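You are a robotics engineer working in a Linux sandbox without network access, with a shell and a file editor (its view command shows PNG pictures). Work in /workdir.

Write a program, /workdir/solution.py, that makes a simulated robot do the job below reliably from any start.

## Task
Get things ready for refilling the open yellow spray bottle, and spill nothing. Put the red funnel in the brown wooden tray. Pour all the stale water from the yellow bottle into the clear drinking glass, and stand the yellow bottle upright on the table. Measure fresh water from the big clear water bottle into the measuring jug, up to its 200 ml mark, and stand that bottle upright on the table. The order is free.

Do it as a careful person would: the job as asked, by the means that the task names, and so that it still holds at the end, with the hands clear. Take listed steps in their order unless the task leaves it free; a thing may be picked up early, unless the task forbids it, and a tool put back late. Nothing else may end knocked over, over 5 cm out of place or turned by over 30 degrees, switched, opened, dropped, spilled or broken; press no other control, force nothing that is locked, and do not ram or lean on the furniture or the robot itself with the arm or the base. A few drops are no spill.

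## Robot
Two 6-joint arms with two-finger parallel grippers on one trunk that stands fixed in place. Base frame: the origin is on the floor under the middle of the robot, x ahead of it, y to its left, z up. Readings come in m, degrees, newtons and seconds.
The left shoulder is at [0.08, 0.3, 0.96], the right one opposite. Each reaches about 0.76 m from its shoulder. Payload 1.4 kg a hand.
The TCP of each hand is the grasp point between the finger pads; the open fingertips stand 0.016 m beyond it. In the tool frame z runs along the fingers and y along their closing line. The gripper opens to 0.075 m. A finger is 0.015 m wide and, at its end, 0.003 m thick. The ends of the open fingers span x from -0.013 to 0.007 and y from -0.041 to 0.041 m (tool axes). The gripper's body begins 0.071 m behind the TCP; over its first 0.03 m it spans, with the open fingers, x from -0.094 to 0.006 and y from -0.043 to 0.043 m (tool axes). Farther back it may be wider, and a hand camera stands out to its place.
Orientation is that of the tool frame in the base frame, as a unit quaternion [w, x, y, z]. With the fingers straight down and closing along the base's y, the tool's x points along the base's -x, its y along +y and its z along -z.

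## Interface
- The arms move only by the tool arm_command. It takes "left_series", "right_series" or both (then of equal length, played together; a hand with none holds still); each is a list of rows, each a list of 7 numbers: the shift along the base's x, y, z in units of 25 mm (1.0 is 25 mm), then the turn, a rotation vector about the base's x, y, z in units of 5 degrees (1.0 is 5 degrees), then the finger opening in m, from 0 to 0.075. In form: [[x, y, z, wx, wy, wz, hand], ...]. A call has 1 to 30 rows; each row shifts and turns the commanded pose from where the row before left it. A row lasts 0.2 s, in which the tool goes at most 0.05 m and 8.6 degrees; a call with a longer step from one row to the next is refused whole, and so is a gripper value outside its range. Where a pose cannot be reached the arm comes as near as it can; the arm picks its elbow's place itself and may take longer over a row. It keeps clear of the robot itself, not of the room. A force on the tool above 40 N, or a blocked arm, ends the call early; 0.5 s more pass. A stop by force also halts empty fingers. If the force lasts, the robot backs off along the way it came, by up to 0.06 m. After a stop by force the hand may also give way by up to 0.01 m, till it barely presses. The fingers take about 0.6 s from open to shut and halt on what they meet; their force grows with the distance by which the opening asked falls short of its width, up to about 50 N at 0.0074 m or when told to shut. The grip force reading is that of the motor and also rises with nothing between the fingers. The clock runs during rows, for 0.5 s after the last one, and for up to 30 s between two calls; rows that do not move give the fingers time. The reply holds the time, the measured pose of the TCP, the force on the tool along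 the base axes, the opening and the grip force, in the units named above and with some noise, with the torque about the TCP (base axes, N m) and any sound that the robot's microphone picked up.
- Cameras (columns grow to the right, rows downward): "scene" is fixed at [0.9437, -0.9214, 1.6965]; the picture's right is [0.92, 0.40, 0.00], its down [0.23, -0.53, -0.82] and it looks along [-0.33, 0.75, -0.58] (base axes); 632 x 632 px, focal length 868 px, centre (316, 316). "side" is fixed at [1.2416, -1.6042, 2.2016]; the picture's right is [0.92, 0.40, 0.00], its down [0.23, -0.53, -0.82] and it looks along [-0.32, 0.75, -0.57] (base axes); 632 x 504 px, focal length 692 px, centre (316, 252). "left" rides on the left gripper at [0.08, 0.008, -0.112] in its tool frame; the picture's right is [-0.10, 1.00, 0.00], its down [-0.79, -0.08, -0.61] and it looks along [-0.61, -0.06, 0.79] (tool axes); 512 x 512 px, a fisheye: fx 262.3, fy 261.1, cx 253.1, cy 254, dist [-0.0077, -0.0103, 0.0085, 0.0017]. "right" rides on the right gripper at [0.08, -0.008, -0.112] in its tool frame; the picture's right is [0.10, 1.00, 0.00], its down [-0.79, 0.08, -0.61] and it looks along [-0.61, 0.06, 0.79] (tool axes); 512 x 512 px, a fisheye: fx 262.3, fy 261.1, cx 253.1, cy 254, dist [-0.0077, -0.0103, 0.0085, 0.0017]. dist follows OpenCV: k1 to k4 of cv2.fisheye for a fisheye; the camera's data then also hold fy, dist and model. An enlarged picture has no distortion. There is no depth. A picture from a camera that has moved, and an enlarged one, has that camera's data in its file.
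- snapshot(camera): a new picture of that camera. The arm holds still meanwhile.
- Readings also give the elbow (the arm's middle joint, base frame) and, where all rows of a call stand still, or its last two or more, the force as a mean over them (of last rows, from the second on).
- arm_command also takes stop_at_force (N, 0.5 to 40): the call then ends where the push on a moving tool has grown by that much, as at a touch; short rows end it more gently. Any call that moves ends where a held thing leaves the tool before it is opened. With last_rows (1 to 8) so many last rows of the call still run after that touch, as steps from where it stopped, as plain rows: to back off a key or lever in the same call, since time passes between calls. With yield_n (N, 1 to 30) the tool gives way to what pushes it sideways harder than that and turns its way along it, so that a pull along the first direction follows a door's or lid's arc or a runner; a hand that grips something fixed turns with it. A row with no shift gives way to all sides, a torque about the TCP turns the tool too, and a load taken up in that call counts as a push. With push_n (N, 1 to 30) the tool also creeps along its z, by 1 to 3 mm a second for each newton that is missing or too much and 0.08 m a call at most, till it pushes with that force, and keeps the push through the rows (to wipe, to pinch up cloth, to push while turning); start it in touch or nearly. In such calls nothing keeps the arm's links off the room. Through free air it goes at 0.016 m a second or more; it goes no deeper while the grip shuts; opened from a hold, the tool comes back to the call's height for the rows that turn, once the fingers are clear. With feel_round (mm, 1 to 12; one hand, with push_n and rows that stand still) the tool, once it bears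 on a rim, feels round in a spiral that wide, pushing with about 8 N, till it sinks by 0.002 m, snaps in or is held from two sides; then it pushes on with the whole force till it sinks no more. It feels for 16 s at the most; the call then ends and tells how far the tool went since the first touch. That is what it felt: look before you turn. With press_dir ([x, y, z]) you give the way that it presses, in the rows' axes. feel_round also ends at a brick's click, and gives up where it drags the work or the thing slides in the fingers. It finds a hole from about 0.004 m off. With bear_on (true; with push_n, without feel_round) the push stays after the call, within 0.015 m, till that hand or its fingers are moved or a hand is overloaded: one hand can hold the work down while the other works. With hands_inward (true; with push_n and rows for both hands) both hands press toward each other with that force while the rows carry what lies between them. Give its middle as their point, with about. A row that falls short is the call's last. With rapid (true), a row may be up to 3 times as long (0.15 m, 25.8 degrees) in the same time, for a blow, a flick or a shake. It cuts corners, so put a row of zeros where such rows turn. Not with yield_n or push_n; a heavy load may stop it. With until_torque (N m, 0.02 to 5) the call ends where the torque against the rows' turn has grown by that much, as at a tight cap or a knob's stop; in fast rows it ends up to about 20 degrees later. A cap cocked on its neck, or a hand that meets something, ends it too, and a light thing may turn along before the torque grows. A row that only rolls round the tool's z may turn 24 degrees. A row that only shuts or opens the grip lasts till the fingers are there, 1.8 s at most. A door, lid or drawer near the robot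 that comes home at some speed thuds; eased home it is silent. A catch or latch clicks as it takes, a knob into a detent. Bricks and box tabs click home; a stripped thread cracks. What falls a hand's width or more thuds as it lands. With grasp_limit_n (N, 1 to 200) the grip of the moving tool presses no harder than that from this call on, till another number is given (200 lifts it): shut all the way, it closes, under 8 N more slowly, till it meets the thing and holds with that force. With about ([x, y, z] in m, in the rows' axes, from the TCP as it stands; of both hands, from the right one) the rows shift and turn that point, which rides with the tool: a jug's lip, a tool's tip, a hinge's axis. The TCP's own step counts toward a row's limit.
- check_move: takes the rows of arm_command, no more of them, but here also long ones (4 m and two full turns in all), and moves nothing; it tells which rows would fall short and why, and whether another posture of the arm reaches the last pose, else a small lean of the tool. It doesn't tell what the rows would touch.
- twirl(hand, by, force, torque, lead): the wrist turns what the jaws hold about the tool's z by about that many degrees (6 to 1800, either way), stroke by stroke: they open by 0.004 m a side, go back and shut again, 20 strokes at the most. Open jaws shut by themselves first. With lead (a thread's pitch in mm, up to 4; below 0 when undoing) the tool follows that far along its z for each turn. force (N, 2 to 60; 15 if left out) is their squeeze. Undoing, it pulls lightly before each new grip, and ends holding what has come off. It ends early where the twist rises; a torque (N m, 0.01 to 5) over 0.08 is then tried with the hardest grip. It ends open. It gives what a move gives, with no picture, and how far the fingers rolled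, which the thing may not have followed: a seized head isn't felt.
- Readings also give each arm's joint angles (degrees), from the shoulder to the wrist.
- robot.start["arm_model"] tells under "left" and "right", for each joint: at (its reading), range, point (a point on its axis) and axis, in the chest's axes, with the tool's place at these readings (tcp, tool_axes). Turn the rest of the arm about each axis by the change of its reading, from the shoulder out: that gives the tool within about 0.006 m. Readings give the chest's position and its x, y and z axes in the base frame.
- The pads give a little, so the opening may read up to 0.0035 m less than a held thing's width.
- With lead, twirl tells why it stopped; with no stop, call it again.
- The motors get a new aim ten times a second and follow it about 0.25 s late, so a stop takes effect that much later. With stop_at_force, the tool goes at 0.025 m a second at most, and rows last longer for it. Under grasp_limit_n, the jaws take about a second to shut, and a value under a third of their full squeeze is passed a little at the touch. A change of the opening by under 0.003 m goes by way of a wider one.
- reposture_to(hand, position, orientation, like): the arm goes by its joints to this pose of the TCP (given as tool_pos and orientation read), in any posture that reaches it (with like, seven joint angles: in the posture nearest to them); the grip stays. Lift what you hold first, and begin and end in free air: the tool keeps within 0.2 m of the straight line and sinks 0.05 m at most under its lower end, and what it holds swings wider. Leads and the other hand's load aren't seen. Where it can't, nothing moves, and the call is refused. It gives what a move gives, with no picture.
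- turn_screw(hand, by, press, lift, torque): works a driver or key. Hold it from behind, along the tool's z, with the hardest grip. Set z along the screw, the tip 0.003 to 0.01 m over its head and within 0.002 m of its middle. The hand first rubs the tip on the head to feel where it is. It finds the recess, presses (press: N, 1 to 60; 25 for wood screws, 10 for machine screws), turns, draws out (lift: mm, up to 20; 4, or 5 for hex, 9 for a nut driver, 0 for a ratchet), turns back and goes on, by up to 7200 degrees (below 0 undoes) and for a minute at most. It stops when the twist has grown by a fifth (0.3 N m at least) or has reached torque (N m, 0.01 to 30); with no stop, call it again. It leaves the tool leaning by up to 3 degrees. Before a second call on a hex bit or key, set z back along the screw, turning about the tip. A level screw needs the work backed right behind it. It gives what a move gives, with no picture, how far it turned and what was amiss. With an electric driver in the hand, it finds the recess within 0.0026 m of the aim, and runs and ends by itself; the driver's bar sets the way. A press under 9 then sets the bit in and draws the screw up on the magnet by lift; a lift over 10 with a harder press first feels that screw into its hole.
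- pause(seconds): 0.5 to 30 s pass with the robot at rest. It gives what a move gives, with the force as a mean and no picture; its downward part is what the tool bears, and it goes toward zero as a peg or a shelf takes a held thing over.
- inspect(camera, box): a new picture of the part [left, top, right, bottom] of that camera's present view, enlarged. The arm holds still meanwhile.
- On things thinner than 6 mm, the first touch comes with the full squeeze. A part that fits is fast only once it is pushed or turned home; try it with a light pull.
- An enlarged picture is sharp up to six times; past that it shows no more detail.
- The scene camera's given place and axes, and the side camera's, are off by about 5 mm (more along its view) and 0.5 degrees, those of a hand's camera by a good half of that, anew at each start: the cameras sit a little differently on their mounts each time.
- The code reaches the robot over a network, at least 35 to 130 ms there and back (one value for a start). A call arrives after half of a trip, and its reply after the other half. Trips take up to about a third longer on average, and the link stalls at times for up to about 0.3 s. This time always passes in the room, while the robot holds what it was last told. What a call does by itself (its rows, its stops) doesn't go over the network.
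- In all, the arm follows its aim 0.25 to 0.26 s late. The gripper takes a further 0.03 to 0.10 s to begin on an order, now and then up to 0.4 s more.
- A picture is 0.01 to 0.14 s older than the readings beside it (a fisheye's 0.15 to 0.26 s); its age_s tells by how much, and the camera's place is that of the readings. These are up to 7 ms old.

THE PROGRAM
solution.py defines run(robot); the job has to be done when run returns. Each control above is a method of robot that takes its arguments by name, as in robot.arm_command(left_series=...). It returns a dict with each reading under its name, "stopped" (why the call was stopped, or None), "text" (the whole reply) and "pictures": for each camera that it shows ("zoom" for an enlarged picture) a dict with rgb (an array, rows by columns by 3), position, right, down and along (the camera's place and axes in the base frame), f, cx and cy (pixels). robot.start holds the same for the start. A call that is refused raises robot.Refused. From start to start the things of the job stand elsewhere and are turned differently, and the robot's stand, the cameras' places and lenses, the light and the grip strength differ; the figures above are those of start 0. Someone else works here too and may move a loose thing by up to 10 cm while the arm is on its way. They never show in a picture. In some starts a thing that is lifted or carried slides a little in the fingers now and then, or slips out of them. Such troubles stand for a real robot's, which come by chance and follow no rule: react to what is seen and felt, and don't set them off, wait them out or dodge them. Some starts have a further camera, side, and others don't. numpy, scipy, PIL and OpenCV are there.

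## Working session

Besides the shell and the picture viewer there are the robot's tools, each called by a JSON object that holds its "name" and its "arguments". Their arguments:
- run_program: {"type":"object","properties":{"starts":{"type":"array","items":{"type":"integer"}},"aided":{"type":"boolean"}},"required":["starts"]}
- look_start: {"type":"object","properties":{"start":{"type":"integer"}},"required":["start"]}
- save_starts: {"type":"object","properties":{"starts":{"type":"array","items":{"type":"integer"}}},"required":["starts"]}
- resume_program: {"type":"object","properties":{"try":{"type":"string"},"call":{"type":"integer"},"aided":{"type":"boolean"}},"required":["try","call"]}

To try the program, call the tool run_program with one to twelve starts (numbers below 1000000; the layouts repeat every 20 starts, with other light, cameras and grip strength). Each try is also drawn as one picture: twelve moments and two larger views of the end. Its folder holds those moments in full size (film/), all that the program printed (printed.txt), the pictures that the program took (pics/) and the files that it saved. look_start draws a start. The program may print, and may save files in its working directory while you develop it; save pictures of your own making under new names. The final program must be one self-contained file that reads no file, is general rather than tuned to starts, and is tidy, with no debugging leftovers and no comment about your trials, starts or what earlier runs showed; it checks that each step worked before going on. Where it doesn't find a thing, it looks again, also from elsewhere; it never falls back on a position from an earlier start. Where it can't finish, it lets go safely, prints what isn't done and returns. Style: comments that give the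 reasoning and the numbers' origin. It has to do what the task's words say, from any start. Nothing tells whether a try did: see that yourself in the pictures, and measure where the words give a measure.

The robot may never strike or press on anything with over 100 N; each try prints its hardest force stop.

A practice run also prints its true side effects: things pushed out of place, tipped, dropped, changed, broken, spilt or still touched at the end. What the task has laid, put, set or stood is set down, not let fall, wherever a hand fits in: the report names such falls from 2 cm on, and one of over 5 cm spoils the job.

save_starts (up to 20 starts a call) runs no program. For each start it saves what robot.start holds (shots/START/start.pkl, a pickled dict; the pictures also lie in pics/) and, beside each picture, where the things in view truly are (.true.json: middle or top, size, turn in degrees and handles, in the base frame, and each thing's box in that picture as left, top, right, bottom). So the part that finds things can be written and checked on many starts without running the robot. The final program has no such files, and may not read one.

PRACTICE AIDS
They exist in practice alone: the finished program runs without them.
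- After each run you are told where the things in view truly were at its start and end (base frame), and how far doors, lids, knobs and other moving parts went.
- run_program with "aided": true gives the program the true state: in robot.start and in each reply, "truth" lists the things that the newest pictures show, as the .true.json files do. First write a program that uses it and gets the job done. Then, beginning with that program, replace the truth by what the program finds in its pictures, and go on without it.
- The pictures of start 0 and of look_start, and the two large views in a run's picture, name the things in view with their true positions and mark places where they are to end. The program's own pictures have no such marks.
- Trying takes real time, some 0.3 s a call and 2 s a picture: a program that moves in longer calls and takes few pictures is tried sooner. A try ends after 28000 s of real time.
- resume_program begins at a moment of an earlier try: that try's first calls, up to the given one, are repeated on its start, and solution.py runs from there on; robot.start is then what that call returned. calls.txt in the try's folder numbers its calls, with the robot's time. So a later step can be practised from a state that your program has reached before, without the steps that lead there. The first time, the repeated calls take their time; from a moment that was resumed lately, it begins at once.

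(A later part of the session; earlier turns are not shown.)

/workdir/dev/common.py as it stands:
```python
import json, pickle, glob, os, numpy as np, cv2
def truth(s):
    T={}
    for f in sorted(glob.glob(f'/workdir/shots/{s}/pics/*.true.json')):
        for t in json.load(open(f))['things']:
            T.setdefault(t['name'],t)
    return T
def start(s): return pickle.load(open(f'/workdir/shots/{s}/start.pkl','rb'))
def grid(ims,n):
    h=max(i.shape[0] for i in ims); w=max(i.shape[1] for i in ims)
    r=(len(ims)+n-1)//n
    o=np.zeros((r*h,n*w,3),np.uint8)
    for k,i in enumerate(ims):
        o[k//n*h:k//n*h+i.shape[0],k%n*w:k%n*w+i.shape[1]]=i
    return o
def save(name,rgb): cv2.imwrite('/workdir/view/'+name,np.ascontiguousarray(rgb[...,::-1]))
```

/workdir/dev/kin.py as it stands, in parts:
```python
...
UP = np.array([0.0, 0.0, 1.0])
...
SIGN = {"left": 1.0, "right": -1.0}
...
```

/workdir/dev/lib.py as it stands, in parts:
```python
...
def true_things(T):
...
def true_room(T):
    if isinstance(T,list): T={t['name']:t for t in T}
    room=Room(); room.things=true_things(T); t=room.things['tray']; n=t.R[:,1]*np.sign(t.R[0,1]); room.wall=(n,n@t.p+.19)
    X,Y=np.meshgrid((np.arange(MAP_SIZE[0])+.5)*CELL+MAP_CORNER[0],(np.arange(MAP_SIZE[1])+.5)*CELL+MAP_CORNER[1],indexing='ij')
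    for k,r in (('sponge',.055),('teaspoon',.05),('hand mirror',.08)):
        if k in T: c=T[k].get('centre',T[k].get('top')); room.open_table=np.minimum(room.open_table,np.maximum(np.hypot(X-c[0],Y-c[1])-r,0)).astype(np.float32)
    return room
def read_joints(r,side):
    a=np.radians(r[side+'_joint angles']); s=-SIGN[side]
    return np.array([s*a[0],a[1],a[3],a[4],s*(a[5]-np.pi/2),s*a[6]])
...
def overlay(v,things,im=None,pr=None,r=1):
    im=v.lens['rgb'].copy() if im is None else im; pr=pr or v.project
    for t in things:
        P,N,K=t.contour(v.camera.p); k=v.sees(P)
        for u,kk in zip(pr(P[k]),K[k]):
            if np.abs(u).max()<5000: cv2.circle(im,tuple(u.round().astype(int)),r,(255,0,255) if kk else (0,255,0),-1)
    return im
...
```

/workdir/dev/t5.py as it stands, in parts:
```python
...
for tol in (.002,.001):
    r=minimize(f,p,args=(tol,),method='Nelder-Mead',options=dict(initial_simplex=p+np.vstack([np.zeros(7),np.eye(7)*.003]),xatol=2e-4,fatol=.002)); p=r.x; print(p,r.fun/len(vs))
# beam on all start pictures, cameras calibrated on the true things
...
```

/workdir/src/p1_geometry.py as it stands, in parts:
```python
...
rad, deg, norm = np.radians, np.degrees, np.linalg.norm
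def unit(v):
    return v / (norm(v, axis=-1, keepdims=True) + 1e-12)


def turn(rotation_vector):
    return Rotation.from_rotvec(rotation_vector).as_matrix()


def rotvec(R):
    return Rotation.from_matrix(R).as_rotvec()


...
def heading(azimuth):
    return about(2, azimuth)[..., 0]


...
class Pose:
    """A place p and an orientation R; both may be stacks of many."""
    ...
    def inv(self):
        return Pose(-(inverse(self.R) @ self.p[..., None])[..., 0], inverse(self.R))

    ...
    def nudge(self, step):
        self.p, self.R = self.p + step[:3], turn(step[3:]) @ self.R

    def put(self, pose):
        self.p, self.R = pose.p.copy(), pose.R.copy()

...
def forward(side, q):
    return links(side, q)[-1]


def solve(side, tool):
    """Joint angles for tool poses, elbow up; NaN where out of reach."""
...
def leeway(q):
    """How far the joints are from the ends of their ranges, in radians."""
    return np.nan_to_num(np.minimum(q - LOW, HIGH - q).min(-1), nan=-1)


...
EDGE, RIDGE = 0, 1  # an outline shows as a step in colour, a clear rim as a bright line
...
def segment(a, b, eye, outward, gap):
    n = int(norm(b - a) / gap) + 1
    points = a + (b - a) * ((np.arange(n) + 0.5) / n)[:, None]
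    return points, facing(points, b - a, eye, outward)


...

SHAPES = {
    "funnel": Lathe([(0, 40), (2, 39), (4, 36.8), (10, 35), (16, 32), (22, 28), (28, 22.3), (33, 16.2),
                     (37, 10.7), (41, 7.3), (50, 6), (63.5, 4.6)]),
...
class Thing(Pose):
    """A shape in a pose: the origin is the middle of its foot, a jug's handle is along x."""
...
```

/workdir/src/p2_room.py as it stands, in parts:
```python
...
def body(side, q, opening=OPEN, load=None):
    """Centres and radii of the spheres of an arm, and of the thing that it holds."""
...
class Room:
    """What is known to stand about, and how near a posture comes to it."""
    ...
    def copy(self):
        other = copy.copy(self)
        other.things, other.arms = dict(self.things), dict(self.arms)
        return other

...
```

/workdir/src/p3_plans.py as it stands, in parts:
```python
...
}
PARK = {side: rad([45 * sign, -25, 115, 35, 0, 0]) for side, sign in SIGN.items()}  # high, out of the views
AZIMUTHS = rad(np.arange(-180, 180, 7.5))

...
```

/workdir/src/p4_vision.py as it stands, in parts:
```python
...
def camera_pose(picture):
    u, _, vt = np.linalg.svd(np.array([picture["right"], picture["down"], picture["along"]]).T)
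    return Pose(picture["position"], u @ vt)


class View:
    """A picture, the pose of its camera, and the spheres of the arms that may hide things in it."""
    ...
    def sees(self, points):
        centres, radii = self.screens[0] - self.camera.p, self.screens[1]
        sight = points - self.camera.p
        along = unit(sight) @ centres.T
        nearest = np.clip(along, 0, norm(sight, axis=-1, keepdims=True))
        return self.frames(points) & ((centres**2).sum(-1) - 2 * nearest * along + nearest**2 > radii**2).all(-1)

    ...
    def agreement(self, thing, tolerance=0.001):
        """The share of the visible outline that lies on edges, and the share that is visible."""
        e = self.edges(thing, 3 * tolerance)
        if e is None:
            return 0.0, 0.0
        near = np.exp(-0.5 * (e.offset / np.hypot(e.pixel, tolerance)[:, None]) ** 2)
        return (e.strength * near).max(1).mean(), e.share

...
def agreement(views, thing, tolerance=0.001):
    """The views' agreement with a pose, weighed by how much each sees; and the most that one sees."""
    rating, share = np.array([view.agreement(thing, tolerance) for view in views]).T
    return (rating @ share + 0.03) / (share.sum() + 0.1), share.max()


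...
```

```bash
cd /workdir; cut -c1-260 runs/003_start1/printed.txt | head -50; cut -c1-260 runs/004_start19/printed.txt | head -30; cat dev/e1.py
```

```text
still left t 1.2 read-cmd mm [0.  0.2 0. ] deg [0. 0. 0.] dq [ 0.07 -0.04  0.08 -0.12  0.06  0.08] q [ 0.3 26.7 93.1 59.9  0.4  0.3] F [-0.7, 0.0, 0.8] [-0.02, -0.01, 0.0] w 0.075 0.1
still left t 2.4 read-cmd mm [0.  0.2 0. ] deg [0. 0. 0.] dq [ 0.07 -0.04  0.08 -0.12  0.06  0.08] q [ 0.3 26.7 93.1 59.9  0.4  0.3] F [-0.2, 0.7, 0.1] [0.01, 0.0, 0.0] w 0.075 0.1
still left t 3.6 read-cmd mm [0.  0.2 0. ] deg [0. 0. 0.] dq [ 0.07 -0.04  0.08 -0.12  0.06  0.08] q [ 0.3 26.7 93.1 59.9  0.4  0.3] F [-0.3, 0.1, -0.4] [0.03, 0.04, -0.03] w 0.075 0.1
up left t 5.0 read-cmd mm [-0.7  0.9 -6.3] deg [-0.11  0.8   0.11] dq [ 0.17  0.6   0.67 -0.44  0.06  0.08] q [ 0.4 25.  78.7 76.9  0.4  0.3] F [-0.9, -0.3, -2.0] [-0.01, -0.04, 0.04] w 0.075 0.1
still left t 6.2 read-cmd mm [-0.5  0.9 -6.2] deg [-0.11  0.8   0.11] dq [ 0.17  0.6   0.67 -0.54  0.06  0.08] q [ 0.4 25.  78.7 76.8  0.4  0.3] F [0.1, -0.6, -1.8] [-0.01, -0.06, 0.04] w 0.075 0.0
still left t 7.5 read-cmd mm [-0.5  0.9 -6.1] deg [-0.11  0.69  0.11] dq [ 0.17  0.6   0.67 -0.54  0.06  0.08] q [ 0.4 25.  78.7 76.8  0.4  0.3] F [0.3, -0.2, -1.6] [0.04, -0.03, 0.0] w 0.075 0.1
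up3 left t 8.7 read-cmd mm [-0.6  0.7 -6.2] deg [-0.11  0.69 -0.  ] dq [ 0.07  0.48  0.78 -0.63  0.06  0.08] q [ 0.3 24.9 78.1 77.4  0.4  0.3] F [-0.2, 0.1, -2.0] [0.02, -0.07, 0.04] w 0.075 0.1
up3 left t 9.9 read-cmd mm [-0.9  0.4 -5.5] deg [-0.11  0.69 -0.  ] dq [ 0.07  0.45  0.71 -0.43  0.06  0.08] q [ 0.3 24.9 77.3 78.3  0.4  0.3] F [0.9, -0.1, -1.2] [0.04, -0.01, 0.01] w 0.075 0.1
up3 left t 11.1 read-cmd mm [-1.4  0.3 -6.3] deg [-0.11  0.8  -0.  ] dq [ 0.07  0.41  1.05 -0.63  0.06  0.08] q [ 0.3 24.9 76.9 78.8  0.4  0.3] F [-0.2, -0.2, -2.2] [0.0, -0.05, 0.0] w 0.075 0.1
up3 left t 12.3 read-cmd mm [-1.4  0.  -5.8] deg [-0.11  0.69 -0.  ] dq [ 0.07  0.26  1.   -0.63  0.06  0.08] q [ 0.3 24.8 76.1 79.5  0.4  0.3] F [0.5, 0.6, -1.8] [0.03, -0.03, 0.0] w 0.075 0.1
[ 0.         30.18294346 68.55326839 81.26378815 -0.          0.        ]
pose left t 13.5 read-cmd mm [-1.1  0.6  2.1] deg [-0.34 -1.03 -0.11] dq [ 0.2  -1.28  1.25 -0.96  0.3   0.2 ] q [ 0.2 28.9 69.8 80.3  0.3  0.2] F [-5.1, 0.2, -1.8] [0.0, -0.08, -0.02] w 0.075 0.1
[-6.96825674 20.03601615 83.2073291  76.75665475 -0.         83.03174326]
pose left t 17.4 read-cmd mm [ 0.7  1.1 -2.3] deg [-0.    0.49  0.4 ] dq [ 0.17  0.66 -0.41  0.24  0.1  -0.23] q [-6.8 20.7 82.8 77.   0.1 82.8] F [3.9, 0.6, 1.0] [-0.02, 0.01, 0.04] w 0.075 0.0
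[  5.34501614  25.82334282  75.05993254  79.11672464   0.         -49.65498386]
pose left t 23.0 read-cmd mm [-1.7 -0.5  1.1] deg [ 0.11 -0.46 -0.49] dq [-0.05 -0.72  0.74 -0.42 -0.    0.35] q [  5.3  25.1  75.8  78.7  -0.  -49.3] F [-2.6, -0.1, -1.4] [0.0, 0.05, -0.04] w 0.075 0.1
[ 0.         13.78451314 85.02479309 31.19069376 -0.          0.        ]
pose left t 26.5 read-cmd mm [-0.8  2.7 -3.9] deg [-0.19  0.56  0.42] dq [ 0.3   0.32  0.18  0.21  0.   -0.2 ] q [ 0.3 14.1 85.2 31.4 -0.  -0.2] F [4.8, 1.1, 1.2] [-0.02, 0.05, 0.05] w 0.075 0.0
[  0.           5.98215447 120.77970565 -36.76186012  -0.           0.        ]
pose left t 29.0 read-cmd mm [ 3.7  1.7 -6.6] deg [0.08 0.65 0.08] dq [ 0.2   1.22 -0.48 -0.04  0.2  -0.  ] q [  0.2   7.2 120.3 -36.8   0.2  -0. ] F [4.4, -0.2, 0.0] [-0.01, 0.08, 0.06] w 0.075 0.0
[  7.0911206   11.326131   125.83612548 -47.16225648   7.0911206  -90.        ]
pose left t 32.9 read-cmd mm [ 0.2 -0.8  4.3] deg [ 0.46 -0.23  0.46] dq [-0.39 -0.63 -0.34  0.76 -0.79  0.4 ] q [  6.7  10.7 125.5 -46.4   6.3 -89.6] F [0.8, -1.1, 1.8] [0.02, 0.09, 0.03] w 0.075 0.2
[ -7.0911206   11.326131   125.83612548 -47.16225648  -7.0911206   90.        ]
pose left t 39.5 read-cmd mm [-0.2  1.7  2.2] deg [-0.29 -0.29 -0.4 ] dq [ 0.39 -0.23  0.06 -0.14  0.79 -0.3 ] q [ -6.7  11.1 125.9 -47.3  -6.3  89.7] F [-1.2, 1.7, 1.4] [-0.03, -0.01, -0.05] w 0.075 0.0
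[  3.45503495   9.1010293  100.51249782  19.54699009  57.20711896  34.39711043]
pose left t 44.0 read-cmd mm [ 0.4  0.3 -6.5] deg [0.49 0.58 0.21] dq [-0.06  0.5   0.29  0.15 -0.51  0.4 ] q [  3.4   9.6 100.8  19.7  56.7  34.8] F [-0.2, -1.1, -2.5] [0.04, -0.08, 0.04] w 0.075 0.0
grip left t 46.2 read-cmd mm [ 0.9  0.6 -5.2] deg [0.05 0.46 0.23] dq [ 0.04  0.5   0.29 -0.25 -0.21  0.  ] q [  3.5   9.6 100.8  19.3  57.   34.4] F [1.9, -0.5, -0.7] [0.06, -0.01, 0.03] w 0.05 0.1
grip left t 48.1 read-cmd mm [ 0.4  0.5 -5.5] deg [0.21 0.48 0.03] dq [ 0.04  0.5   0.29 -0.05 -0.11  0.4 ] q [  3.5   9.6 100.8  19.5  57.1  34.8] F [-1.1, -0.7, -1.8] [-0.01, -0.04, 0.03] w 0.025 0.1
grip left t 50.0 read-cmd mm [ 0.4  0.2 -5.4] deg [0.21 0.48 0.03] dq [ 0.04  0.5   0.29 -0.05 -0.11  0.3 ] q [  3.5   9.6 100.8  19.5  57.1  34.7] F [-0.2, -1.1, -1.0] [0.05, 0.03, 0.01] w 0.0 42.6
[0.07563091]
[-0.07650167]
big water bottle 225
big water bottle right t 16.4 read-cmd mm [-0.3 -2.8  1.6] deg [-0.27  0.45  0.2 ] dq [-1.23 -0.89 -0.77  2.12 -1.37 -0.21] q [ 42.7 -60.5 167.6  -4.2  30.7   6.6] F [1.7, 0.1, 1.4] [-0.08, 0.08, 0.01] w 0.075 0.1
big water bottle right t 20.4 read-cmd mm [ 0.6 -2.   1.4] deg [ 0.07  0.05 -0.26] dq [-0.52  0.01 -0.38  0.46 -0.1   0.07] q [-24.3 -45.  168.9 -18.1 -61.2 -16.5] F [0.5, 0.9, 2.3] [0.03, 0.08, -0.03] w 0.075 0.1
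big water bottle 1312
big water bottle right t 22.4 read-cmd mm [-3.4 -1.6 -2. ] deg [-0.05 -0.61  0.17] dq [-0.46 -0.89  1.36 -0.89 -0.48 -0.38] q [  2.4 -22.4 143.   -7.7 -28.2  -7.2] F [-3.2, -0.1, -1.7] [-0.01, -0.08, 0.08] w 0.075 0.1
big water bottle right t 25.1 read-cmd mm [-1.9 -0.3 -0.5] deg [-0.33 -0.1  -0.15] dq [ 0.04 -0.59  0.88 -0.52  0.25  0.19] q [ -8.6  19.2  90.   61.6 -58.4 -75.9] F [-4.2, 2.2, -1.5] [-0.03, -0.02, -0.03] w 0.075 0.1
funnel 460
funnel right t 28.5 read-cmd mm [ 3.9 -6.2 -1.1] deg [-0.43  0.14 -0.06] dq [-1.09  1.19 -1.54  1.99  0.18 -1.91] q [ -0.8   4.7 136.   21.4 -52.4 -64.4] F [3.7, -1.2, -0.9] [-0.05, -0.01, -0.05] w 0.075 0.0
funnel right t 30.0 read-cmd mm [ 2.1 -0.9  1.1] deg [-0.48 -0.59 -0.21] dq [-0.02 -0.26 -0.13  0.05  0.45 -0.29] q [ -1.3  11.6 150.5 -22.8 -56.5 -46.1] F [-1.6, 0.1, 1.9] [-0.07, 0.03, -0.05] w 0.075 0.0
measuring jug 729
measuring jug right t 34.6 read-cmd mm [ 4.  -2.5  2.4] deg [ 0.11 -0.15  0.01] dq [-0.97 -0.42 -0.37  0.73 -0.96 -0.2 ] q [ 32.3  21.5 154.8 -78.4 -33.4  -1.4] F [1.6, 0.7, 2.7] [-0.01, 0.05, 0.03] w 0.075 0.0
measuring jug right t 36.0 read-cmd mm [ 0.5 -4.4  0.9] deg [ 0.21  0.13 -0.12] dq [-0.65 -0.52  0.62 -0.1  -0.59  0.02] q [ 38.9  22.4 142.5 -58.7 -22.   -7. ] F [-0.5, -0.4, 1.2] [-0.02, 0.04, -0.01] w 0.075 0.0
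yellow spray bottle 1235
yellow spray bottle left t 47.4 read-cmd mm [ 0.1 -0.7  5.1] deg [ 0.1  -0.31 -0.17] dq [-0.03 -1.2   0.03  0.83  0.22  0.24] q [ -6.5  20.1 152.9 -75.  -26.8  -5.4] F [-0.2, 0.4, 3.4] [0.07, 0.09, -0.05] w 0.075 0.0
yellow spray bottle left t 49.0 read-cmd mm [-4.4  0.1  5. ] deg [-0.11 -0.46  0.08] dq [-0.09 -1.5   1.2  -0.08 -0.24 -0.17] q [ -1.2  23.9 126.2 -37.1 -11.6  -4.9] F [-3.0, -0.9, 0.9] [-0.04, -0.07, 0.05] w 0.075 0.0
tumbler 41
tumbler left t 54.5 read-cmd mm [ 0.6  1.2 -1.2] deg [ 0.55  0.29 -0.27] dq [-0.23  0.13 -0.25 -0.14 -0.65 -0.25] q [ 32.2   2.  153.3  33.5  63.6 101.2] F [1.5, 4.7, -2.3] [0.08, 0.04, -0.04] w 0.075 0.1
tumbler left t 55.9 read-cmd mm [-0.2 -1.3  1.6] deg [-0.41 -0.29  0.43] dq [ 0.06 -0.63  0.46 -0.29  0.67 -0.41] q [ 25.4   4.9 141.8  50.9  57.1 111.4] F [-0.8, 2.3, -1.0] [-0.06, -0.07, -0.02] w 0.075 0.2
measuring jug 1019
measuring jug left t 64.1 read-cmd mm [ 1.1 -1.2  2.6] deg [-0.99  0.36  0.12] dq [ 0.29 -0.98  0.16 -1.25  0.73  1.42] q [ -61.5   33.5  100.1   61.2  -74.3 -101.5] F [1.6, 1.6, 0.3] [0.01, 0.08, -0.01] w 0.075 0.0
measuring jug left t 71.5 read-cmd mm [ 0.7 -1.6 -5.6] deg [-0.14  1.3   0.26] dq [-0.59  1.19 -0.1  -0.62 -0.93 -0.82] q [ 22.    7.8 150.9 -30.6  72.4  35.5] F [3.0, 1.2, -1.5] [-0.04, 0.13, 0.01] w 0.075 0.1
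def run(robot):
    np.set_printoptions(suppress=True,linewidth=200)
    d=Drive(robot); h='left'
    for k in range(3):
        d.line(h,d.cmd[h][0],hold=2); d.err(h,'still')
    d.line(h,d.cmd[h][0]+[0,0,0.08]); d.err(h,'up')
    for k in range(2):
        d.line(h,d.cmd[h][0],hold=2); d.err(h,'still')
    for k in range(4):
        d.line(h,d.cmd[h][0]+[0,0,0.003],hold=2); d.err(h,'up3')
    for p,az,pitch,roll in (([.42,.3,.97],0,90,0),([.42,.3,.97],0,90,90),([.42,.3,.97],0,90,-55),([.55,.3,1.05],0,40,0),([.58,.3,1.08],0,0,0),([.58,.3,1.08],0,0,-90),([.58,.3,1.08],0,0,90),([.5,.2,1.05],-60,20,0)):
        q=ik(h,np.array(p),hand_R(az,pitch,roll)); print(np.degrees(q))
        d.jmove(h,q,hold=2); d.err(h,'pose')
        pp,R=readpose(d.r,h)
        for cam in ('scene','side'): d.zoom(cam,pp-0.11*R[:,2],0.2)
        d.snap(h)
    for g in (0.05,0.025,0):
        d.grip[h]=g; d.line(h,d.cmd[h][0],hold=4); d.err(h,'grip'); d.snap(h)
    for cam in ('scene','side'): d.zoom(cam,pp-0.11*R[:,2],0.2)
    dump()
```

```bash
cd /workdir/dev; cat > pk.py <<'E'
from lib import *
cams=[];pts=[]
for s in range(20):
    S=start(s); T=true_things(truth(s))
    P=np.array([t.p+UP*h*t.shape.height for t in T.values() for h in (0,1)]); pts.append(P)
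    cams+=[(np.array(S['pictures'][c]['position']),P) for c in ('scene','side')]
print(np.array([c[0] for c in cams[::2]]).round(2).tolist())
P=np.vstack(pts); rng=np.random.default_rng(0)
for side in SIGN:
    pic=S['pictures'][side]; w,x,y,z=S[side+'_orientation']; tool=Pose(S[side+'_tool_pos'],Rotation.from_quat([x,y,z,w]).as_matrix()); mount=tool.inv()@camera_pose(pic)
    v=View(pic,None,None); room=Room(); g=SIGN[side]
    def score(q):
        if leeway(q)<rad(12) or room.gap(side,q)<.035: return -9,0
        c,r=body(side,q); 
        if (c[12:,2]-r[12:]).min()<1.1: return -8,0
        v.camera=forward(side,q)@mount; k=np.r_[12:24,28:len(r)]; v.screens=(c[k],r[k]); seen=v.sees(P).mean()
        hid=0
        for e,Q in cams:
            d=unit(Q-e); al=d@(c-e).T; hid+=(((c-e)**2).sum(1)-al**2<(r+.03)**2).any(1).mean()/len(cams)
        inner=max(0,.27-(c[:,1]*g-r).min()); out=max(0,(c[:,0]+r).max()-.36)+max(0,(c[:,1]*g+r).max()-.62)+max(0,-.15-(c[:,0]-r).min())
        return seen-4*hid-3*inner-3*out,(round(seen,2),round(hid,3),inner,out)
    best=[]
    for rep in range(3):
        q=rad([45*g,-25,115,35,0,0]); f=score(q)
        for it in range(1500):
            q2=q+rng.normal(size=6)*rng.choice([.5,.2,.05]); f2=score(q2)
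            if f2[0]>f[0]: q,f=q2,f2
        print(side,deg(q).round(),f,forward(side,q).p)
# first move
for s in range(20):
    S=start(s); room=true_room(truth(s)); o=[]
    for side in SIGN:
        q=read_joints(S,side); tool=forward(side,q); out=heading(q[0])
        z=np.arange(0,1.16-tool.p[2],.01); lean=rad(np.arange(0,60))
        Q=solve(side,Pose(tool.p+UP*z[:,None,None]+0*lean[:,None],turn(np.cross(out,UP)*lean[:,None])@tool.R+0*z[:,None,None,None])); i=(Q[...,3]<rad(82)).argmax(1); Q=Q[np.arange(len(z)),i]
        g=room.gap(side,Q); o.append('%s p%s q%s gap0 %.3f min %.3f lean %d'%(side[0],tool.p.round(2),deg(q).round(),g[0],g.min(),i[-1]))
    print(s,*o)
E
python pk.py
```

```text
[[0.94, -0.92, 1.7], [0.85, -0.48, 1.63], [0.79, -0.92, 1.8], [0.68, -0.66, 1.55], [0.76, -0.69, 1.47], [0.67, -0.52, 1.71], [0.59, -0.86, 1.83], [0.68, -0.57, 1.66], [0.81, -0.46, 1.69], [1.31, -0.38, 1.87], [0.56, -0.56, 1.7], [0.74, 0.6, 1.65], [0.47, -0.24, 1.89], [0.83, 0.61, 1.57], [0.68, 1.4, 1.89], [0.62, 0.29, 1.83], [0.7, -0.54, 1.65], [0.62, -0.6, 1.54], [0.48, 0.28, 1.83], [0.69, -0.51, 1.67]]
left [ 68.   7.  46. -52.  73.  15.] (np.float64(0.6504783391952514), (np.float64(0.66), np.float64(0.0), 0, np.float32(0.0040072203))) [0.298 0.48  1.552]
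left [  2. -39.  98.  74.  -5.  39.] (np.float64(0.8504757503668466), (np.float64(0.95), np.float64(0.004), np.float32(0.026230305), 0)) [0.242 0.348 1.156]
left [  4. -40. 103.  76.  23. -27.] (np.float64(0.7128171304861705), (np.float64(0.97), np.float64(0.0), np.float32(0.08461651), 0)) [0.223 0.228 1.138]
right [-53.   1.  75.  75. -40. -81.] (np.float64(0.9047494451204936), (np.float64(0.93), np.float64(0.0), 0, np.float32(0.008139074))) [ 0.335 -0.537  1.134]
right [ -7. -41. 100.  64.  -9. -48.] (np.float64(0.8445195376873016), (np.float64(0.98), np.float64(0.008), np.float32(0.035160154), 0)) [ 0.272 -0.332  1.174]
right [-31. -18. 106.  75. -62.  40.] (np.float64(0.8026908119519551), (np.float64(0.98), np.float64(0.008), np.float32(0.047714174), 0)) [ 0.301 -0.257  1.148]
0 l p[0.39 0.3  0.89] q[-0. 26. 93. 61. -0.  0.] gap0 0.076 min 0.076 lean 35 r p[ 0.4  -0.3   0.88] q[-0. 27. 93. 60. -0. -0.] gap0 0.076 min 0.076 lean 33
1 l p[0.4  0.3  0.89] q[ 0. 27. 93. 60.  0.  0.] gap0 0.046 min 0.046 lean 33 r p[ 0.4  -0.3   0.88] q[-0. 27. 93. 60. -0. -0.] gap0 0.076 min 0.076 lean 33
2 l p[0.4  0.3  0.89] q[-0. 27. 93. 60.  0.  0.] gap0 0.027 min 0.027 lean 34 r p[ 0.4  -0.3   0.88] q[-0. 27. 93. 60.  0. -0.] gap0 0.039 min 0.039 lean 33
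3 l p[0.4  0.3  0.89] q[-0. 27. 93. 60.  0.  0.] gap0 0.030 min 0.030 lean 33 r p[ 0.4  -0.3   0.88] q[ 0. 27. 93. 60.  0. -0.] gap0 0.019 min 0.019 lean 33
4 l p[0.4  0.3  0.89] q[-0. 27. 93. 60.  0.  0.] gap0 0.027 min 0.027 lean 33 r p[ 0.4  -0.3   0.88] q[-0. 27. 93. 60. -0. -0.] gap0 0.034 min 0.034 lean 33
5 l p[0.4  0.3  0.89] q[-0. 27. 93. 60.  0.  0.] gap0 0.055 min 0.055 lean 34 r p[ 0.4  -0.3   0.88] q[-0. 27. 93. 60.  0. -0.] gap0 0.042 min 0.042 lean 33
6 l p[0.39 0.3  0.89] q[-0. 26. 92. 62.  0.  0.] gap0 0.054 min 0.054 lean 33 r p[ 0.4  -0.3   0.89] q[ 0. 27. 93. 60.  0. -0.] gap0 0.059 min 0.059 lean 34
7 l p[0.4  0.3  0.89] q[-0. 27. 93. 60.  0.  0.] gap0 0.047 min 0.047 lean 33 r p[ 0.4  -0.3   0.89] q[-0. 27. 93. 60.  0. -0.] gap0 0.001 min 0.001 lean 33
8 l p[0.4  0.3  0.89] q[-0. 27. 93. 60. -0.  0.] gap0 0.063 min 0.063 lean 34 r p[ 0.31 -0.3   0.88] q[ -0.   8. 118.  54.  -0.  -0.] gap0 0.042 min 0.042 lean 34
9 l p[0.31 0.3  0.88] q[  0.   8. 118.  53.  -1.   0.] gap0 0.053 min 0.053 lean 34 r p[ 0.4  -0.3   0.88] q[-0. 27. 93. 60. -0. -0.] gap0 0.076 min 0.076 lean 33
10 l p[0.4  0.3  0.89] q[-0. 27. 93. 60. -0.  0.] gap0 0.049 min 0.049 lean 33 r p[ 0.4  -0.3   0.88] q[ 0. 27. 93. 60. -0. -0.] gap0 0.076 min 0.076 lean 33
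11 l p[0.31 0.3  0.89] q[  0.   7. 117.  55.  -1.   0.] gap0 0.061 min 0.061 lean 34 r p[ 0.5  -0.3   0.89] q[ 0. 52. 50. 77.  0. -0.] gap0 0.000 min 0.000 lean 38
12 l p[0.4  0.3  0.88] q[ 0. 27. 93. 60. -0.  0.] gap0 0.057 min 0.057 lean 33 r p[ 0.38 -0.41  0.88] q[-16.  26.  94.  59.   0. -17.] gap0 0.042 min 0.042 lean 33
13 l p[0.4  0.3  0.89] q[ 0. 27. 93. 60. -0.  0.] gap0 0.071 min 0.071 lean 34 r p[ 0.39 -0.22  0.89] q[12. 26. 94. 60. -0. 12.] gap0 0.009 min 0.009 lean 33
14 l p[0.4  0.3  0.88] q[-0. 27. 93. 60. -0.  0.] gap0 0.014 min 0.014 lean 33 r p[ 0.5  -0.3   0.88] q[-0. 52. 51. 77.  0. -0.] gap0 0.015 min 0.015 lean 39
15 l p[0.4  0.3  0.88] q[-0. 27. 93. 60.  0.  0.] gap0 0.076 min 0.076 lean 33 r p[ 0.5  -0.3   0.87] q[-0. 52. 53. 74. -0. -0.] gap0 0.016 min 0.016 lean 39
16 l p[0.4  0.3  0.89] q[-0. 27. 93. 60. -0.  0.] gap0 0.044 min 0.044 lean 34 r p[ 0.4  -0.3   0.88] q[-0. 27. 93. 60. -0. -0.] gap0 0.076 min 0.076 lean 33
17 l p[0.4  0.3  0.89] q[ 0. 27. 93. 60. -0.  0.] gap0 0.063 min 0.063 lean 33 r p[ 0.4  -0.3   0.88] q[-0. 27. 93. 60.  0. -0.] gap0 0.076 min 0.076 lean 33
18 l p[0.39 0.3  0.89] q[-0. 26. 92. 62. -1.  0.] gap0 0.042 min 0.042 lean 34 r p[ 0.4  -0.3   0.88] q[ 0. 27. 93. 60. -0. -0.] gap0 0.033 min 0.033 lean 34
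19 l p[0.4  0.3  0.89] q[-0. 27. 93. 60. -0.  0.] gap0 0.048 min 0.048 lean 33 r p[ 0.4  -0.3   0.88] q[-0. 27. 93. 60. -0. -0.] gap0 0.042 min 0.042 lean 33
```

```bash
cd /workdir/dev; cat > pk2.py <<'E'
exec(open('pk.py').read().split("    best=[]")[0].replace("print(np.array([c[0]","(np.array([c[0]")+"""
    for q in ([15,-35,98,68,12,45],[12,-38,98,70,5,45],[20,-35,95,72,15,45],[10,-40,98,70,0,45],[25,-30,92,72,20,55],[15,-40,92,76,5,45],[20,-40,95,72,20,35]):
        q=rad(np.array(q)*[g,1,1,1,g,g]); print(side,deg(q),score(q),forward(side,q).p,(forward(side,q)@mount).p)
""")
E
python pk2.py
```

```text
left [ 15. -35.  98.  68.  12.  45.] (np.float64(0.7578088144461314), (np.float64(0.94), np.float64(0.006), np.float32(0.052952617), 0)) [0.276 0.354 1.158] [0.153 0.408 1.182]
left [ 12. -38.  98.  70.   5.  45.] (np.float64(0.7719660500685374), (np.float64(0.94), np.float64(0.006), np.float32(0.04823354), 0)) [0.257 0.359 1.163] [0.132 0.406 1.191]
left [ 20. -35.  95.  72.  15.  45.] (np.float64(0.7293250739574433), (np.float64(0.96), np.float64(0.008), np.float32(0.065224975), 0)) [0.262 0.36  1.165] [0.137 0.409 1.188]
left [ 10. -40.  98.  70.   0.  45.] (np.float64(0.7962818960348764), (np.float64(0.95), np.float64(0.004), np.float32(0.044294924), 0)) [0.248 0.365 1.17 ] [0.121 0.406 1.198]
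left [ 25. -30.  92.  72.  20.  55.] (np.float64(0.699286354581515), (np.float64(0.95), np.float64(0.01), np.float32(0.06829344), 0)) [0.281 0.378 1.17 ] [0.161 0.436 1.197]
left [ 15. -40.  92.  76.   5.  45.] (-9, 0) [0.228 0.362 1.187] [0.1   0.402 1.211]
left [ 20. -40.  95.  72.  20.  35.] (-9, 0) [0.246 0.332 1.179] [0.117 0.378 1.182]
right [-15. -35.  98.  68. -12. -45.] (np.float64(0.7536421477794647), (np.float64(0.95), np.float64(0.008), np.float32(0.052952617), 0)) [ 0.276 -0.354  1.158] [ 0.152 -0.407  1.183]
right [-12. -38.  98.  70.  -5. -45.] (np.float64(0.7552993834018707), (np.float64(0.93), np.float64(0.008), np.float32(0.04823354), 0)) [ 0.257 -0.359  1.163] [ 0.131 -0.405  1.193]
right [-20. -35.  95.  72. -15. -45.] (np.float64(0.7376584072907765), (np.float64(0.95), np.float64(0.004), np.float32(0.065224975), 0)) [ 0.262 -0.36   1.165] [ 0.135 -0.408  1.19 ]
right [-10. -40.  98.  70.  -0. -45.] (np.float64(0.7587818960348764), (np.float64(0.92), np.float64(0.006), np.float32(0.044294924), 0)) [ 0.248 -0.365  1.17 ] [ 0.119 -0.405  1.2  ]
right [-25. -30.  92.  72. -20. -55.] (np.float64(0.7201196879148484), (np.float64(0.96), np.float64(0.008), np.float32(0.06829344), 0)) [ 0.281 -0.378  1.17 ] [ 0.159 -0.436  1.199]
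right [-15. -40.  92.  76.  -5. -45.] (-9, 0) [ 0.228 -0.362  1.187] [ 0.098 -0.401  1.212]
right [-20. -40.  95.  72. -20. -35.] (-9, 0) [ 0.246 -0.332  1.179] [ 0.116 -0.378  1.184]
```

```bash
cd /workdir/src; python - <<'E'
s=open('p3_plans.py').read()
s=s.replace('''PARK = {side: rad([45 * sign, -25, 115, 35, 0, 0]) for side, sign in SIGN.items()}  # high, out of the views
''','''# Parked, a hand is above all things, hides none from the room's cameras, and overlooks the table itself.
PARK = {side: rad([12 * sign, -36, 98, 67, 5 * sign, 45 * sign]) for side, sign in SIGN.items()}
''')
open('p3_plans.py','w').write(s)
s=open('p1_geometry.py').read()
s=s.replace('''SHAPES = {
''','''class Fingers:
    """The two edges of each open finger that its hand's camera sees, in the tool frame."""

    EDGES = np.array([[(-8, 37.5, 10), (-38, 37.5, -28)], [(7, 41.5, 8), (10, 50, -36)]]) / 1000

    def outline(self, eye, gap):
        pieces = []
        for mirror, (a, b) in itertools.product(((1, 1, 1), (1, -1, 1)), self.EDGES):
            outward = ((a + b) / 2 - self.EDGES.mean((0, 1))) * mirror
            pieces.append((*segment(a * mirror, b * mirror, eye, outward, gap / 2), EDGE))
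        return pieces


SHAPES = {
    "fingers": Fingers(),
''')
open('p1_geometry.py','w').write(s)
E
cd ../dev; cat > f3.py <<'E'
from lib import *
from scipy.optimize import minimize
V=[]; none=(np.zeros((0,3)),np.zeros(0)); F=Thing('fingers',[0,0,0])
for s in range(20):
    S=start(s)
    for h in SIGN:
        m=forward(h,read_joints(S,h)).inv()@camera_pose(S['pictures'][h]); nom=Pose([.08,.008*SIGN[h],-.112],m.R)
        V.append((h,View(S['pictures'][h],Pose(nom.p,nom.R),none),nom,m))
for h in SIGN: print(h,np.mean([v[3].p for v in V if v[0]==h],0)*1000,np.std([v[3].p for v in V if v[0]==h],0)*1000)
def fitall():
    D=[]
    for h,v,nom,m in V:
        v.camera.put(nom); fit([(v,F)],{v.camera:[.002]*3+[.003]*3},.004); D.append(np.r_[(v.camera.p-nom.p)*1000,deg(rotvec(v.camera.R@nom.R.T)),v.agreement(F,.0004)[0]])
    D=np.array(D); print('mean L',D[::2].mean(0),'R',D[1::2].mean(0),'std',D.std(0),'max',np.abs(D).max(0)); return D
for it in range(6):
    D=fitall()
    # recentre, then refit the edges
    for k,(h,v,nom,m) in enumerate(V): v.camera.nudge(-np.r_[D.mean(0)[:3]/1000*[1,0,1],rad(D.mean(0)[3:6])*[0,1,0]])
    E0=Fingers.EDGES.copy()
    def f(x):
        E=E0.copy(); E[0,:,0]+=x[:2]; E[1,:,1]+=x[2:4]; E[1,:,0]+=x[4:6]; E[0,:,1]+=x[6]; Fingers.EDGES=E
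        return -np.mean([v.agreement(F,.0006)[0] for h,v,_,_ in V[:24]])
    r=minimize(f,np.zeros(7),method='Nelder-Mead',options=dict(initial_simplex=np.vstack([np.zeros(7),np.eye(7)*.001]),maxfev=120)); f(r.x); print((Fingers.EDGES*1000).round(1).tolist(),r.fun)
D=fitall(); print(D[:12])
save('a.png',grid([cv2.resize(overlay(v,[F],r=0)[170:370,70:440],None,fx=2,fy=2,interpolation=cv2.INTER_NEAREST) for h,v,_,_ in V[:6]],2))
E
python f3.py; df -h /workdir | tail -1; head -12 ../runs/004_start19/calls.txt; ls ../runs/004_start19/pics | head -12; cat ../runs/004_start19/pics/*_zoom.json | head -30
```

```text
left [  80.287    7.936 -110.549] [0.58  0.624 0.261]
right [  80.095   -7.716 -112.307] [0.492 0.396 0.396]
mean L [ 1.583  0.151  1.989 -0.015  0.076  0.007  0.73 ] R [ 0.729  0.131  2.349 -0.     0.075 -0.003  0.759] std [2.304 1.318 1.891 0.022 0.027 0.019 0.052] max [5.766 3.492 5.86  0.049 0.133 0.046 0.788]
[[[-8.6, 37.4, 10.0], [-34.7, 37.4, -28.0]], [[4.6, 41.2, 8.0], [10.0, 48.8, -36.0]]] -0.8652673928353685
mean L [ 0.508  0.046 -0.167 -0.031  0.009  0.013  0.818] R [-0.389  0.172  0.198  0.004  0.005 -0.004  0.857] std [2.324 1.343 1.924 0.03  0.029 0.021 0.053] max [5.51  3.416 3.836 0.071 0.069 0.061 0.882]
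[[[-8.8, 37.3, 10.0], [-34.0, 37.3, -28.0]], [[3.9, 41.7, 8.0], [11.0, 47.7, -36.0]]] -0.8768604607451292
mean L [ 0.517 -0.03  -0.387 -0.033 -0.001  0.013  0.838] R [-0.471  0.199  0.226  0.008 -0.005 -0.004  0.866] std [2.373 1.384 2.027 0.035 0.029 0.021 0.027] max [5.554 3.36  4.122 0.078 0.079 0.056 0.889]
[[[-9.6, 37.4, 10.0], [-34.6, 37.4, -28.0]], [[3.5, 42.1, 8.0], [11.3, 47.3, -36.0]]] -0.8900448770621816
mean L [ 0.443 -0.02  -0.245 -0.036  0.002  0.013  0.842] R [-0.551  0.19   0.363  0.011 -0.002 -0.004  0.868] std [2.379 1.385 2.031 0.037 0.029 0.021 0.026] max [5.642 3.373 4.029 0.079 0.076 0.057 0.891]
[[[-9.4, 37.4, 10.0], [-34.5, 37.4, -28.0]], [[3.5, 42.0, 8.0], [11.3, 47.3, -36.0]]] -0.8904005826866692
mean L [ 0.436 -0.027 -0.211 -0.036  0.002  0.013  0.842] R [-0.556  0.197  0.397  0.011 -0.001 -0.004  0.868] std [2.376 1.386 2.03  0.037 0.029 0.021 0.027] max [5.64  3.374 4.056 0.079 0.076 0.057 0.891]
[[[-9.2, 37.3, 10.0], [-34.4, 37.3, -28.0]], [[3.5, 42.0, 8.0], [11.3, 47.3, -36.0]]] -0.8905098111205776
mean L [ 0.426 -0.03  -0.218 -0.036  0.002  0.013  0.842] R [-0.566  0.199  0.392  0.01  -0.001 -0.004  0.867] std [2.376 1.385 2.03  0.037 0.029 0.021 0.026] max [5.653 3.364 4.044 0.078 0.076 0.057 0.891]
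[[[-9.1, 37.3, 10.0], [-34.3, 37.3, -28.0]], [[3.5, 42.1, 8.0], [11.3, 47.3, -36.0]]] -0.8903779313935082
mean L [ 0.439 -0.032 -0.192 -0.035  0.003  0.012  0.842] R [-0.553  0.2    0.413  0.01  -0.    -0.004  0.867] std [2.376 1.384 2.025 0.036 0.029 0.021 0.026] max [5.643 3.35  4.057 0.078 0.075 0.057 0.891]
[[ 3.898 -3.35  -3.926  0.046  0.008  0.057  0.826]
 [-0.485 -0.404  2.207  0.024  0.015  0.004  0.846]
 [-1.491 -0.726  3.273 -0.03   0.01   0.02   0.844]
 [ 3.861 -0.947 -2.602  0.026  0.03  -0.001  0.852]
 [ 2.205 -0.199 -0.373 -0.025  0.022  0.015  0.853]
 [-0.68   1.267 -1.566 -0.034 -0.017 -0.009  0.871]
 [ 2.272  0.254 -1.473 -0.074  0.01   0.026  0.804]
 [ 0.389 -1.487  2.19   0.043  0.024  0.015  0.858]
 [ 0.389 -2.603 -0.784  0.001 -0.008  0.049  0.874]
 [ 1.468 -0.69  -1.315  0.02   0.02   0.002  0.842]
 [ 1.969 -1.559 -0.174 -0.009  0.024  0.033  0.858]
 [-1.165 -1.634 -1.852  0.04  -0.032  0.02   0.874]]
/dev/vda        252G  1.7G   80G   3% /
1 3.2 s arm_command
2 6.4 s arm_command
3 8.8 s arm_command
4 11.2 s arm_command
5 11.3 s snapshot
6 11.4 s inspect
7 11.5 s inspect
8 11.7 s inspect
9 11.8 s inspect
10 11.9 s inspect
11 12.0 s inspect
12 12.1 s snapshot
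000_left.json
000_left.png
000_right.json
000_right.png
000_scene.json
000_scene.png
000_side.json
000_side.png
006_scene.json
006_scene.png
007_zoom.json
007_zoom.png
{"position": [0.6868, -0.5081, 1.6724], "right": [0.8872, 0.4614, 0.0], "down": [0.3278, -0.6302, -0.7038], "along": [-0.3248, 0.6244, -0.7104], "f": 4733.5, "cx": 604.5, "cy": -783.1, "age_s": 0.067}{"position": [0.6868, -0.5081, 1.6724], "right": [0.8872, 0.4614, 0.0], "down": [0.3278, -0.6302, -0.7038], "along": [-0.3248, 0.6244, -0.7104], "f": 3754.2, "cx": -871.7, "cy": 136.2, "age_s": 0.11}{"position": [0.6868, -0.5081, 1.6724], "right": [0.8872, 0.4614, 0.0], "down": [0.3278, -0.6302, -0.7038], "along": [-0.3248, 0.6244, -0.7104], "f": 5005.6, "cx": 348.7, "cy": 123.5, "age_s": 0.107}{"position": [0.6868, -0.5081, 1.6724], "right": [0.8872, 0.4614, 0.0], "down": [0.3278, -0.6302, -0.7038], "along": [-0.3248, 0.6244, -0.7104], "f": 1612.9, "cx": 376.9, "cy": -107.7, "age_s": 0.084}{"position": [0.6868, -0.5081, 1.6724], "right": [0.8872, 0.4614, 0.0], "down": [0.3278, -0.6302, -0.7038], "along": [-0.3248, 0.6244, -0.7104], "f": 2884.0, "cx": 16.7, "cy": 8.4, "age_s": 0.081}{"position": [0.6868, -0.5081, 1.6724], "right": [0.8872, 0.4614, 0.0], "down": [0.3278, -0.6302, -0.7038], "along": [-0.3248, 0.6244, -0.7104], "f": 1649.6, "cx": -124.5, "cy": -124.5, "age_s": 0.058}{"position": [0.4707, -1.0564, 2.2337], "right": [0.9992, 0.0392, 0.0], "down": [0.0288, -0.7344, -0.6781], "along": [-0.0266, 0.6776, -0.7349], "f": 6344.6, "cx": 503.9, "cy": -623.1, "age_s": 0.098}{"position": [0.4707, -1.0564, 2.2337], "right": [0.9992, 0.0392, 0.0], "down": [0.0288, -0.7344, -0.6781], "along": [-0.0266, 0.6776, -0.7349], "f": 4985.0, "cx": -288.8, "cy": 410.4, "age_s": 0.065}{"position": [0.4707, -1.0564, 2.2337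], "right": [0.9992, 0.0392, 0.0], "down": [0.0288, -0.7344, -0.6781], "along": [-0.0266, 0.6776, -0.7349], "f": 6462.1, "cx": 698.7, "cy": 93.3, "age_s": 0.118}{"position": [0.4707, -1.0564, 2.2337], "right": [0.9992, 0.0392, 0.0], "down": [0.0288, -0.7344, -0.6781], "along": [-0.0266, 0.6776, -0.7349], "f": 2373.8, "cx": 262.9, "cy": -109.7, "age_s": 0.105}{"position": [0.4707, -1.0564, 2.2337], "right": [0.9992, 0.0392, 0.0], "down": [0.0288, -0.7344, -0.6781], "along": [-0.0266, 0.6776, -0.7349], "f": 3877.2, "cx": 212.4, "cy": 100.8, "age_s": 0.092}{"position": [0.4707, -1.0564, 2.2337], "right": [0.9992, 0.0392, 0.0], "down": [0.0288, -0.7344, -0.6781], "along": [-0.0266, 0.6776, -0.7349], "f": 2167.4, "cx": -37.7, "cy": 59.5, "age_s": 0.078}{"position": [0.1754, -0.2245, 0.9274], "right": [-0.2158, 0.9717, -0.0962], "down": [-0.4568, -0.0134, 0.8895], "along": [0.863, 0.2359, 0.4468], "f": 119.4, "cx": 255.8, "cy": 255.8, "age_s": 0.197}{"position": [0.2276, -0.3454, 0.9106], "right": [-0.6224, 0.7698, -0.1418], "down": [-0.4679, -0.2207, 0.8558], "along": [0.6275, 0.599, 0.4975], "f": 119.4, "cx": 255.8, "cy": 255.8, "age_s": 0.216}{"position": [0.2961, -0.2849, 0.9674], "right": [-0.5475, 0.8364, -0.0243], "down": [-0.267, -0.147, 0.9525], "along": [0.793, 0.5279, 0.3038], "f": 119.4, "cx": 255.8, "cy": 255.8, "age_s": 0.208}{"position": [0.4225, -0.3727, 0.9788], "right": [-0.9736, 0.2255, -0.0356], "down": [-0.0603, -0.1037, 0.9928], "along": [0.2202, 0.9687, 0.1146], "f": 119.4, "cx": 255.8, "cy": 255.8, "age_s": 0.198}{"position": [0.3198, -0.3306, 0.8687], "right": [-0.9746, 0.2221, -0.0289], "down": [-0.037, -0.0323, 0.9988], "along": [0.2208, 0.9745, 0.0397], "f": 794.0, "cx": 237.1, "cy": 566.7, "age_s": 0.222}{"position": [0.3243, -0.3127, 0.8134], "right":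 [-0.9242, 0.3626, -0.1195], "down": [-0.1898, -0.1648, 0.9679], "along": [0.3313, 0.9173, 0.2211], "f": 669.2, "cx": 99.9, "cy": 527.2, "age_s": 0.197}{"position": [0.303, -0.1218, 0.826], "right": [-0.9148, 0.4012, -0.0456], "down": [-0.244, -0.459, 0.8543], "along": [0.3218, 0.7926, 0.5179], "f": 202.3, "cx": 433.7, "cy": 433.7, "age_s": 0.195}{"position": [0.3229, -0.0895, 0.8294], "right": [-0.8886, 0.4459, -0.1072], "down": [-0.2613, -0.3002, 0.9174], "along": [0.3769, 0.8432, 0.3833], "f": 322.0, "cx": 328.0, "cy": 500.7, "age_s": 0.194}{"position": [0.3677, 0.287, 0.8301], "right": [-0.3431, 0.937, 0.0659], "down": [-0.4593, -0.2286, 0.8584], "along": [0.8193, 0.2643, 0.5087], "f": 354.2, "cx": 396.2, "cy": 567.0, "age_s": 0.171}{"position": [0.4317, 0.3013, 0.8526], "right": [-0.1606, 0.983, 0.089], "down": [-0.2444, -0.1271, 0.9613], "along": [0.9563, 0.1326, 0.2607], "f": 335.9, "cx": 281.9, "cy": 470.0, "age_s": 0.18}{"position": [0.2159, 0.4034, 0.8162], "right": [0.9016, 0.4182, 0.1109], "down": [-0.1827, 0.1355, 0.9738], "along": [0.3922, -0.8982, 0.1985], "f": 569.6, "cx": 265.2, "cy": 473.6, "age_s": 0.189}{"position": [0.2506, 0.407, 0.8446], "right": [0.9773, 0.1906, 0.0936], "down": [-0.1125, 0.0911, 0.9895], "along": [0.18, -0.9775, 0.1104], "f": 527.6, "cx": 205.7, "cy": 501.0, "age_s": 0.191}{"position": [0.2436, 0.0039, 0.848], "right": [-0.4954, 0.8541, 0.1586], "down": [-0.2562, -0.3181, 0.9128], "along": [0.83, 0.4116, 0.3764], "f": 298.0, "cx": 249.5, "cy": 516.4, "age_s": 0.167}{"position": [0.3232, 0.3756, 0.8358], "right": [0.8141, 0.5758, 0.0752], "down": [-0.3163, 0.3313, 0.889], "along": [0.487, -0.7475, 0.4517], "f": 298.5, "cx": 282.1, "cy": 525.6, "age_s": 0.196}
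```

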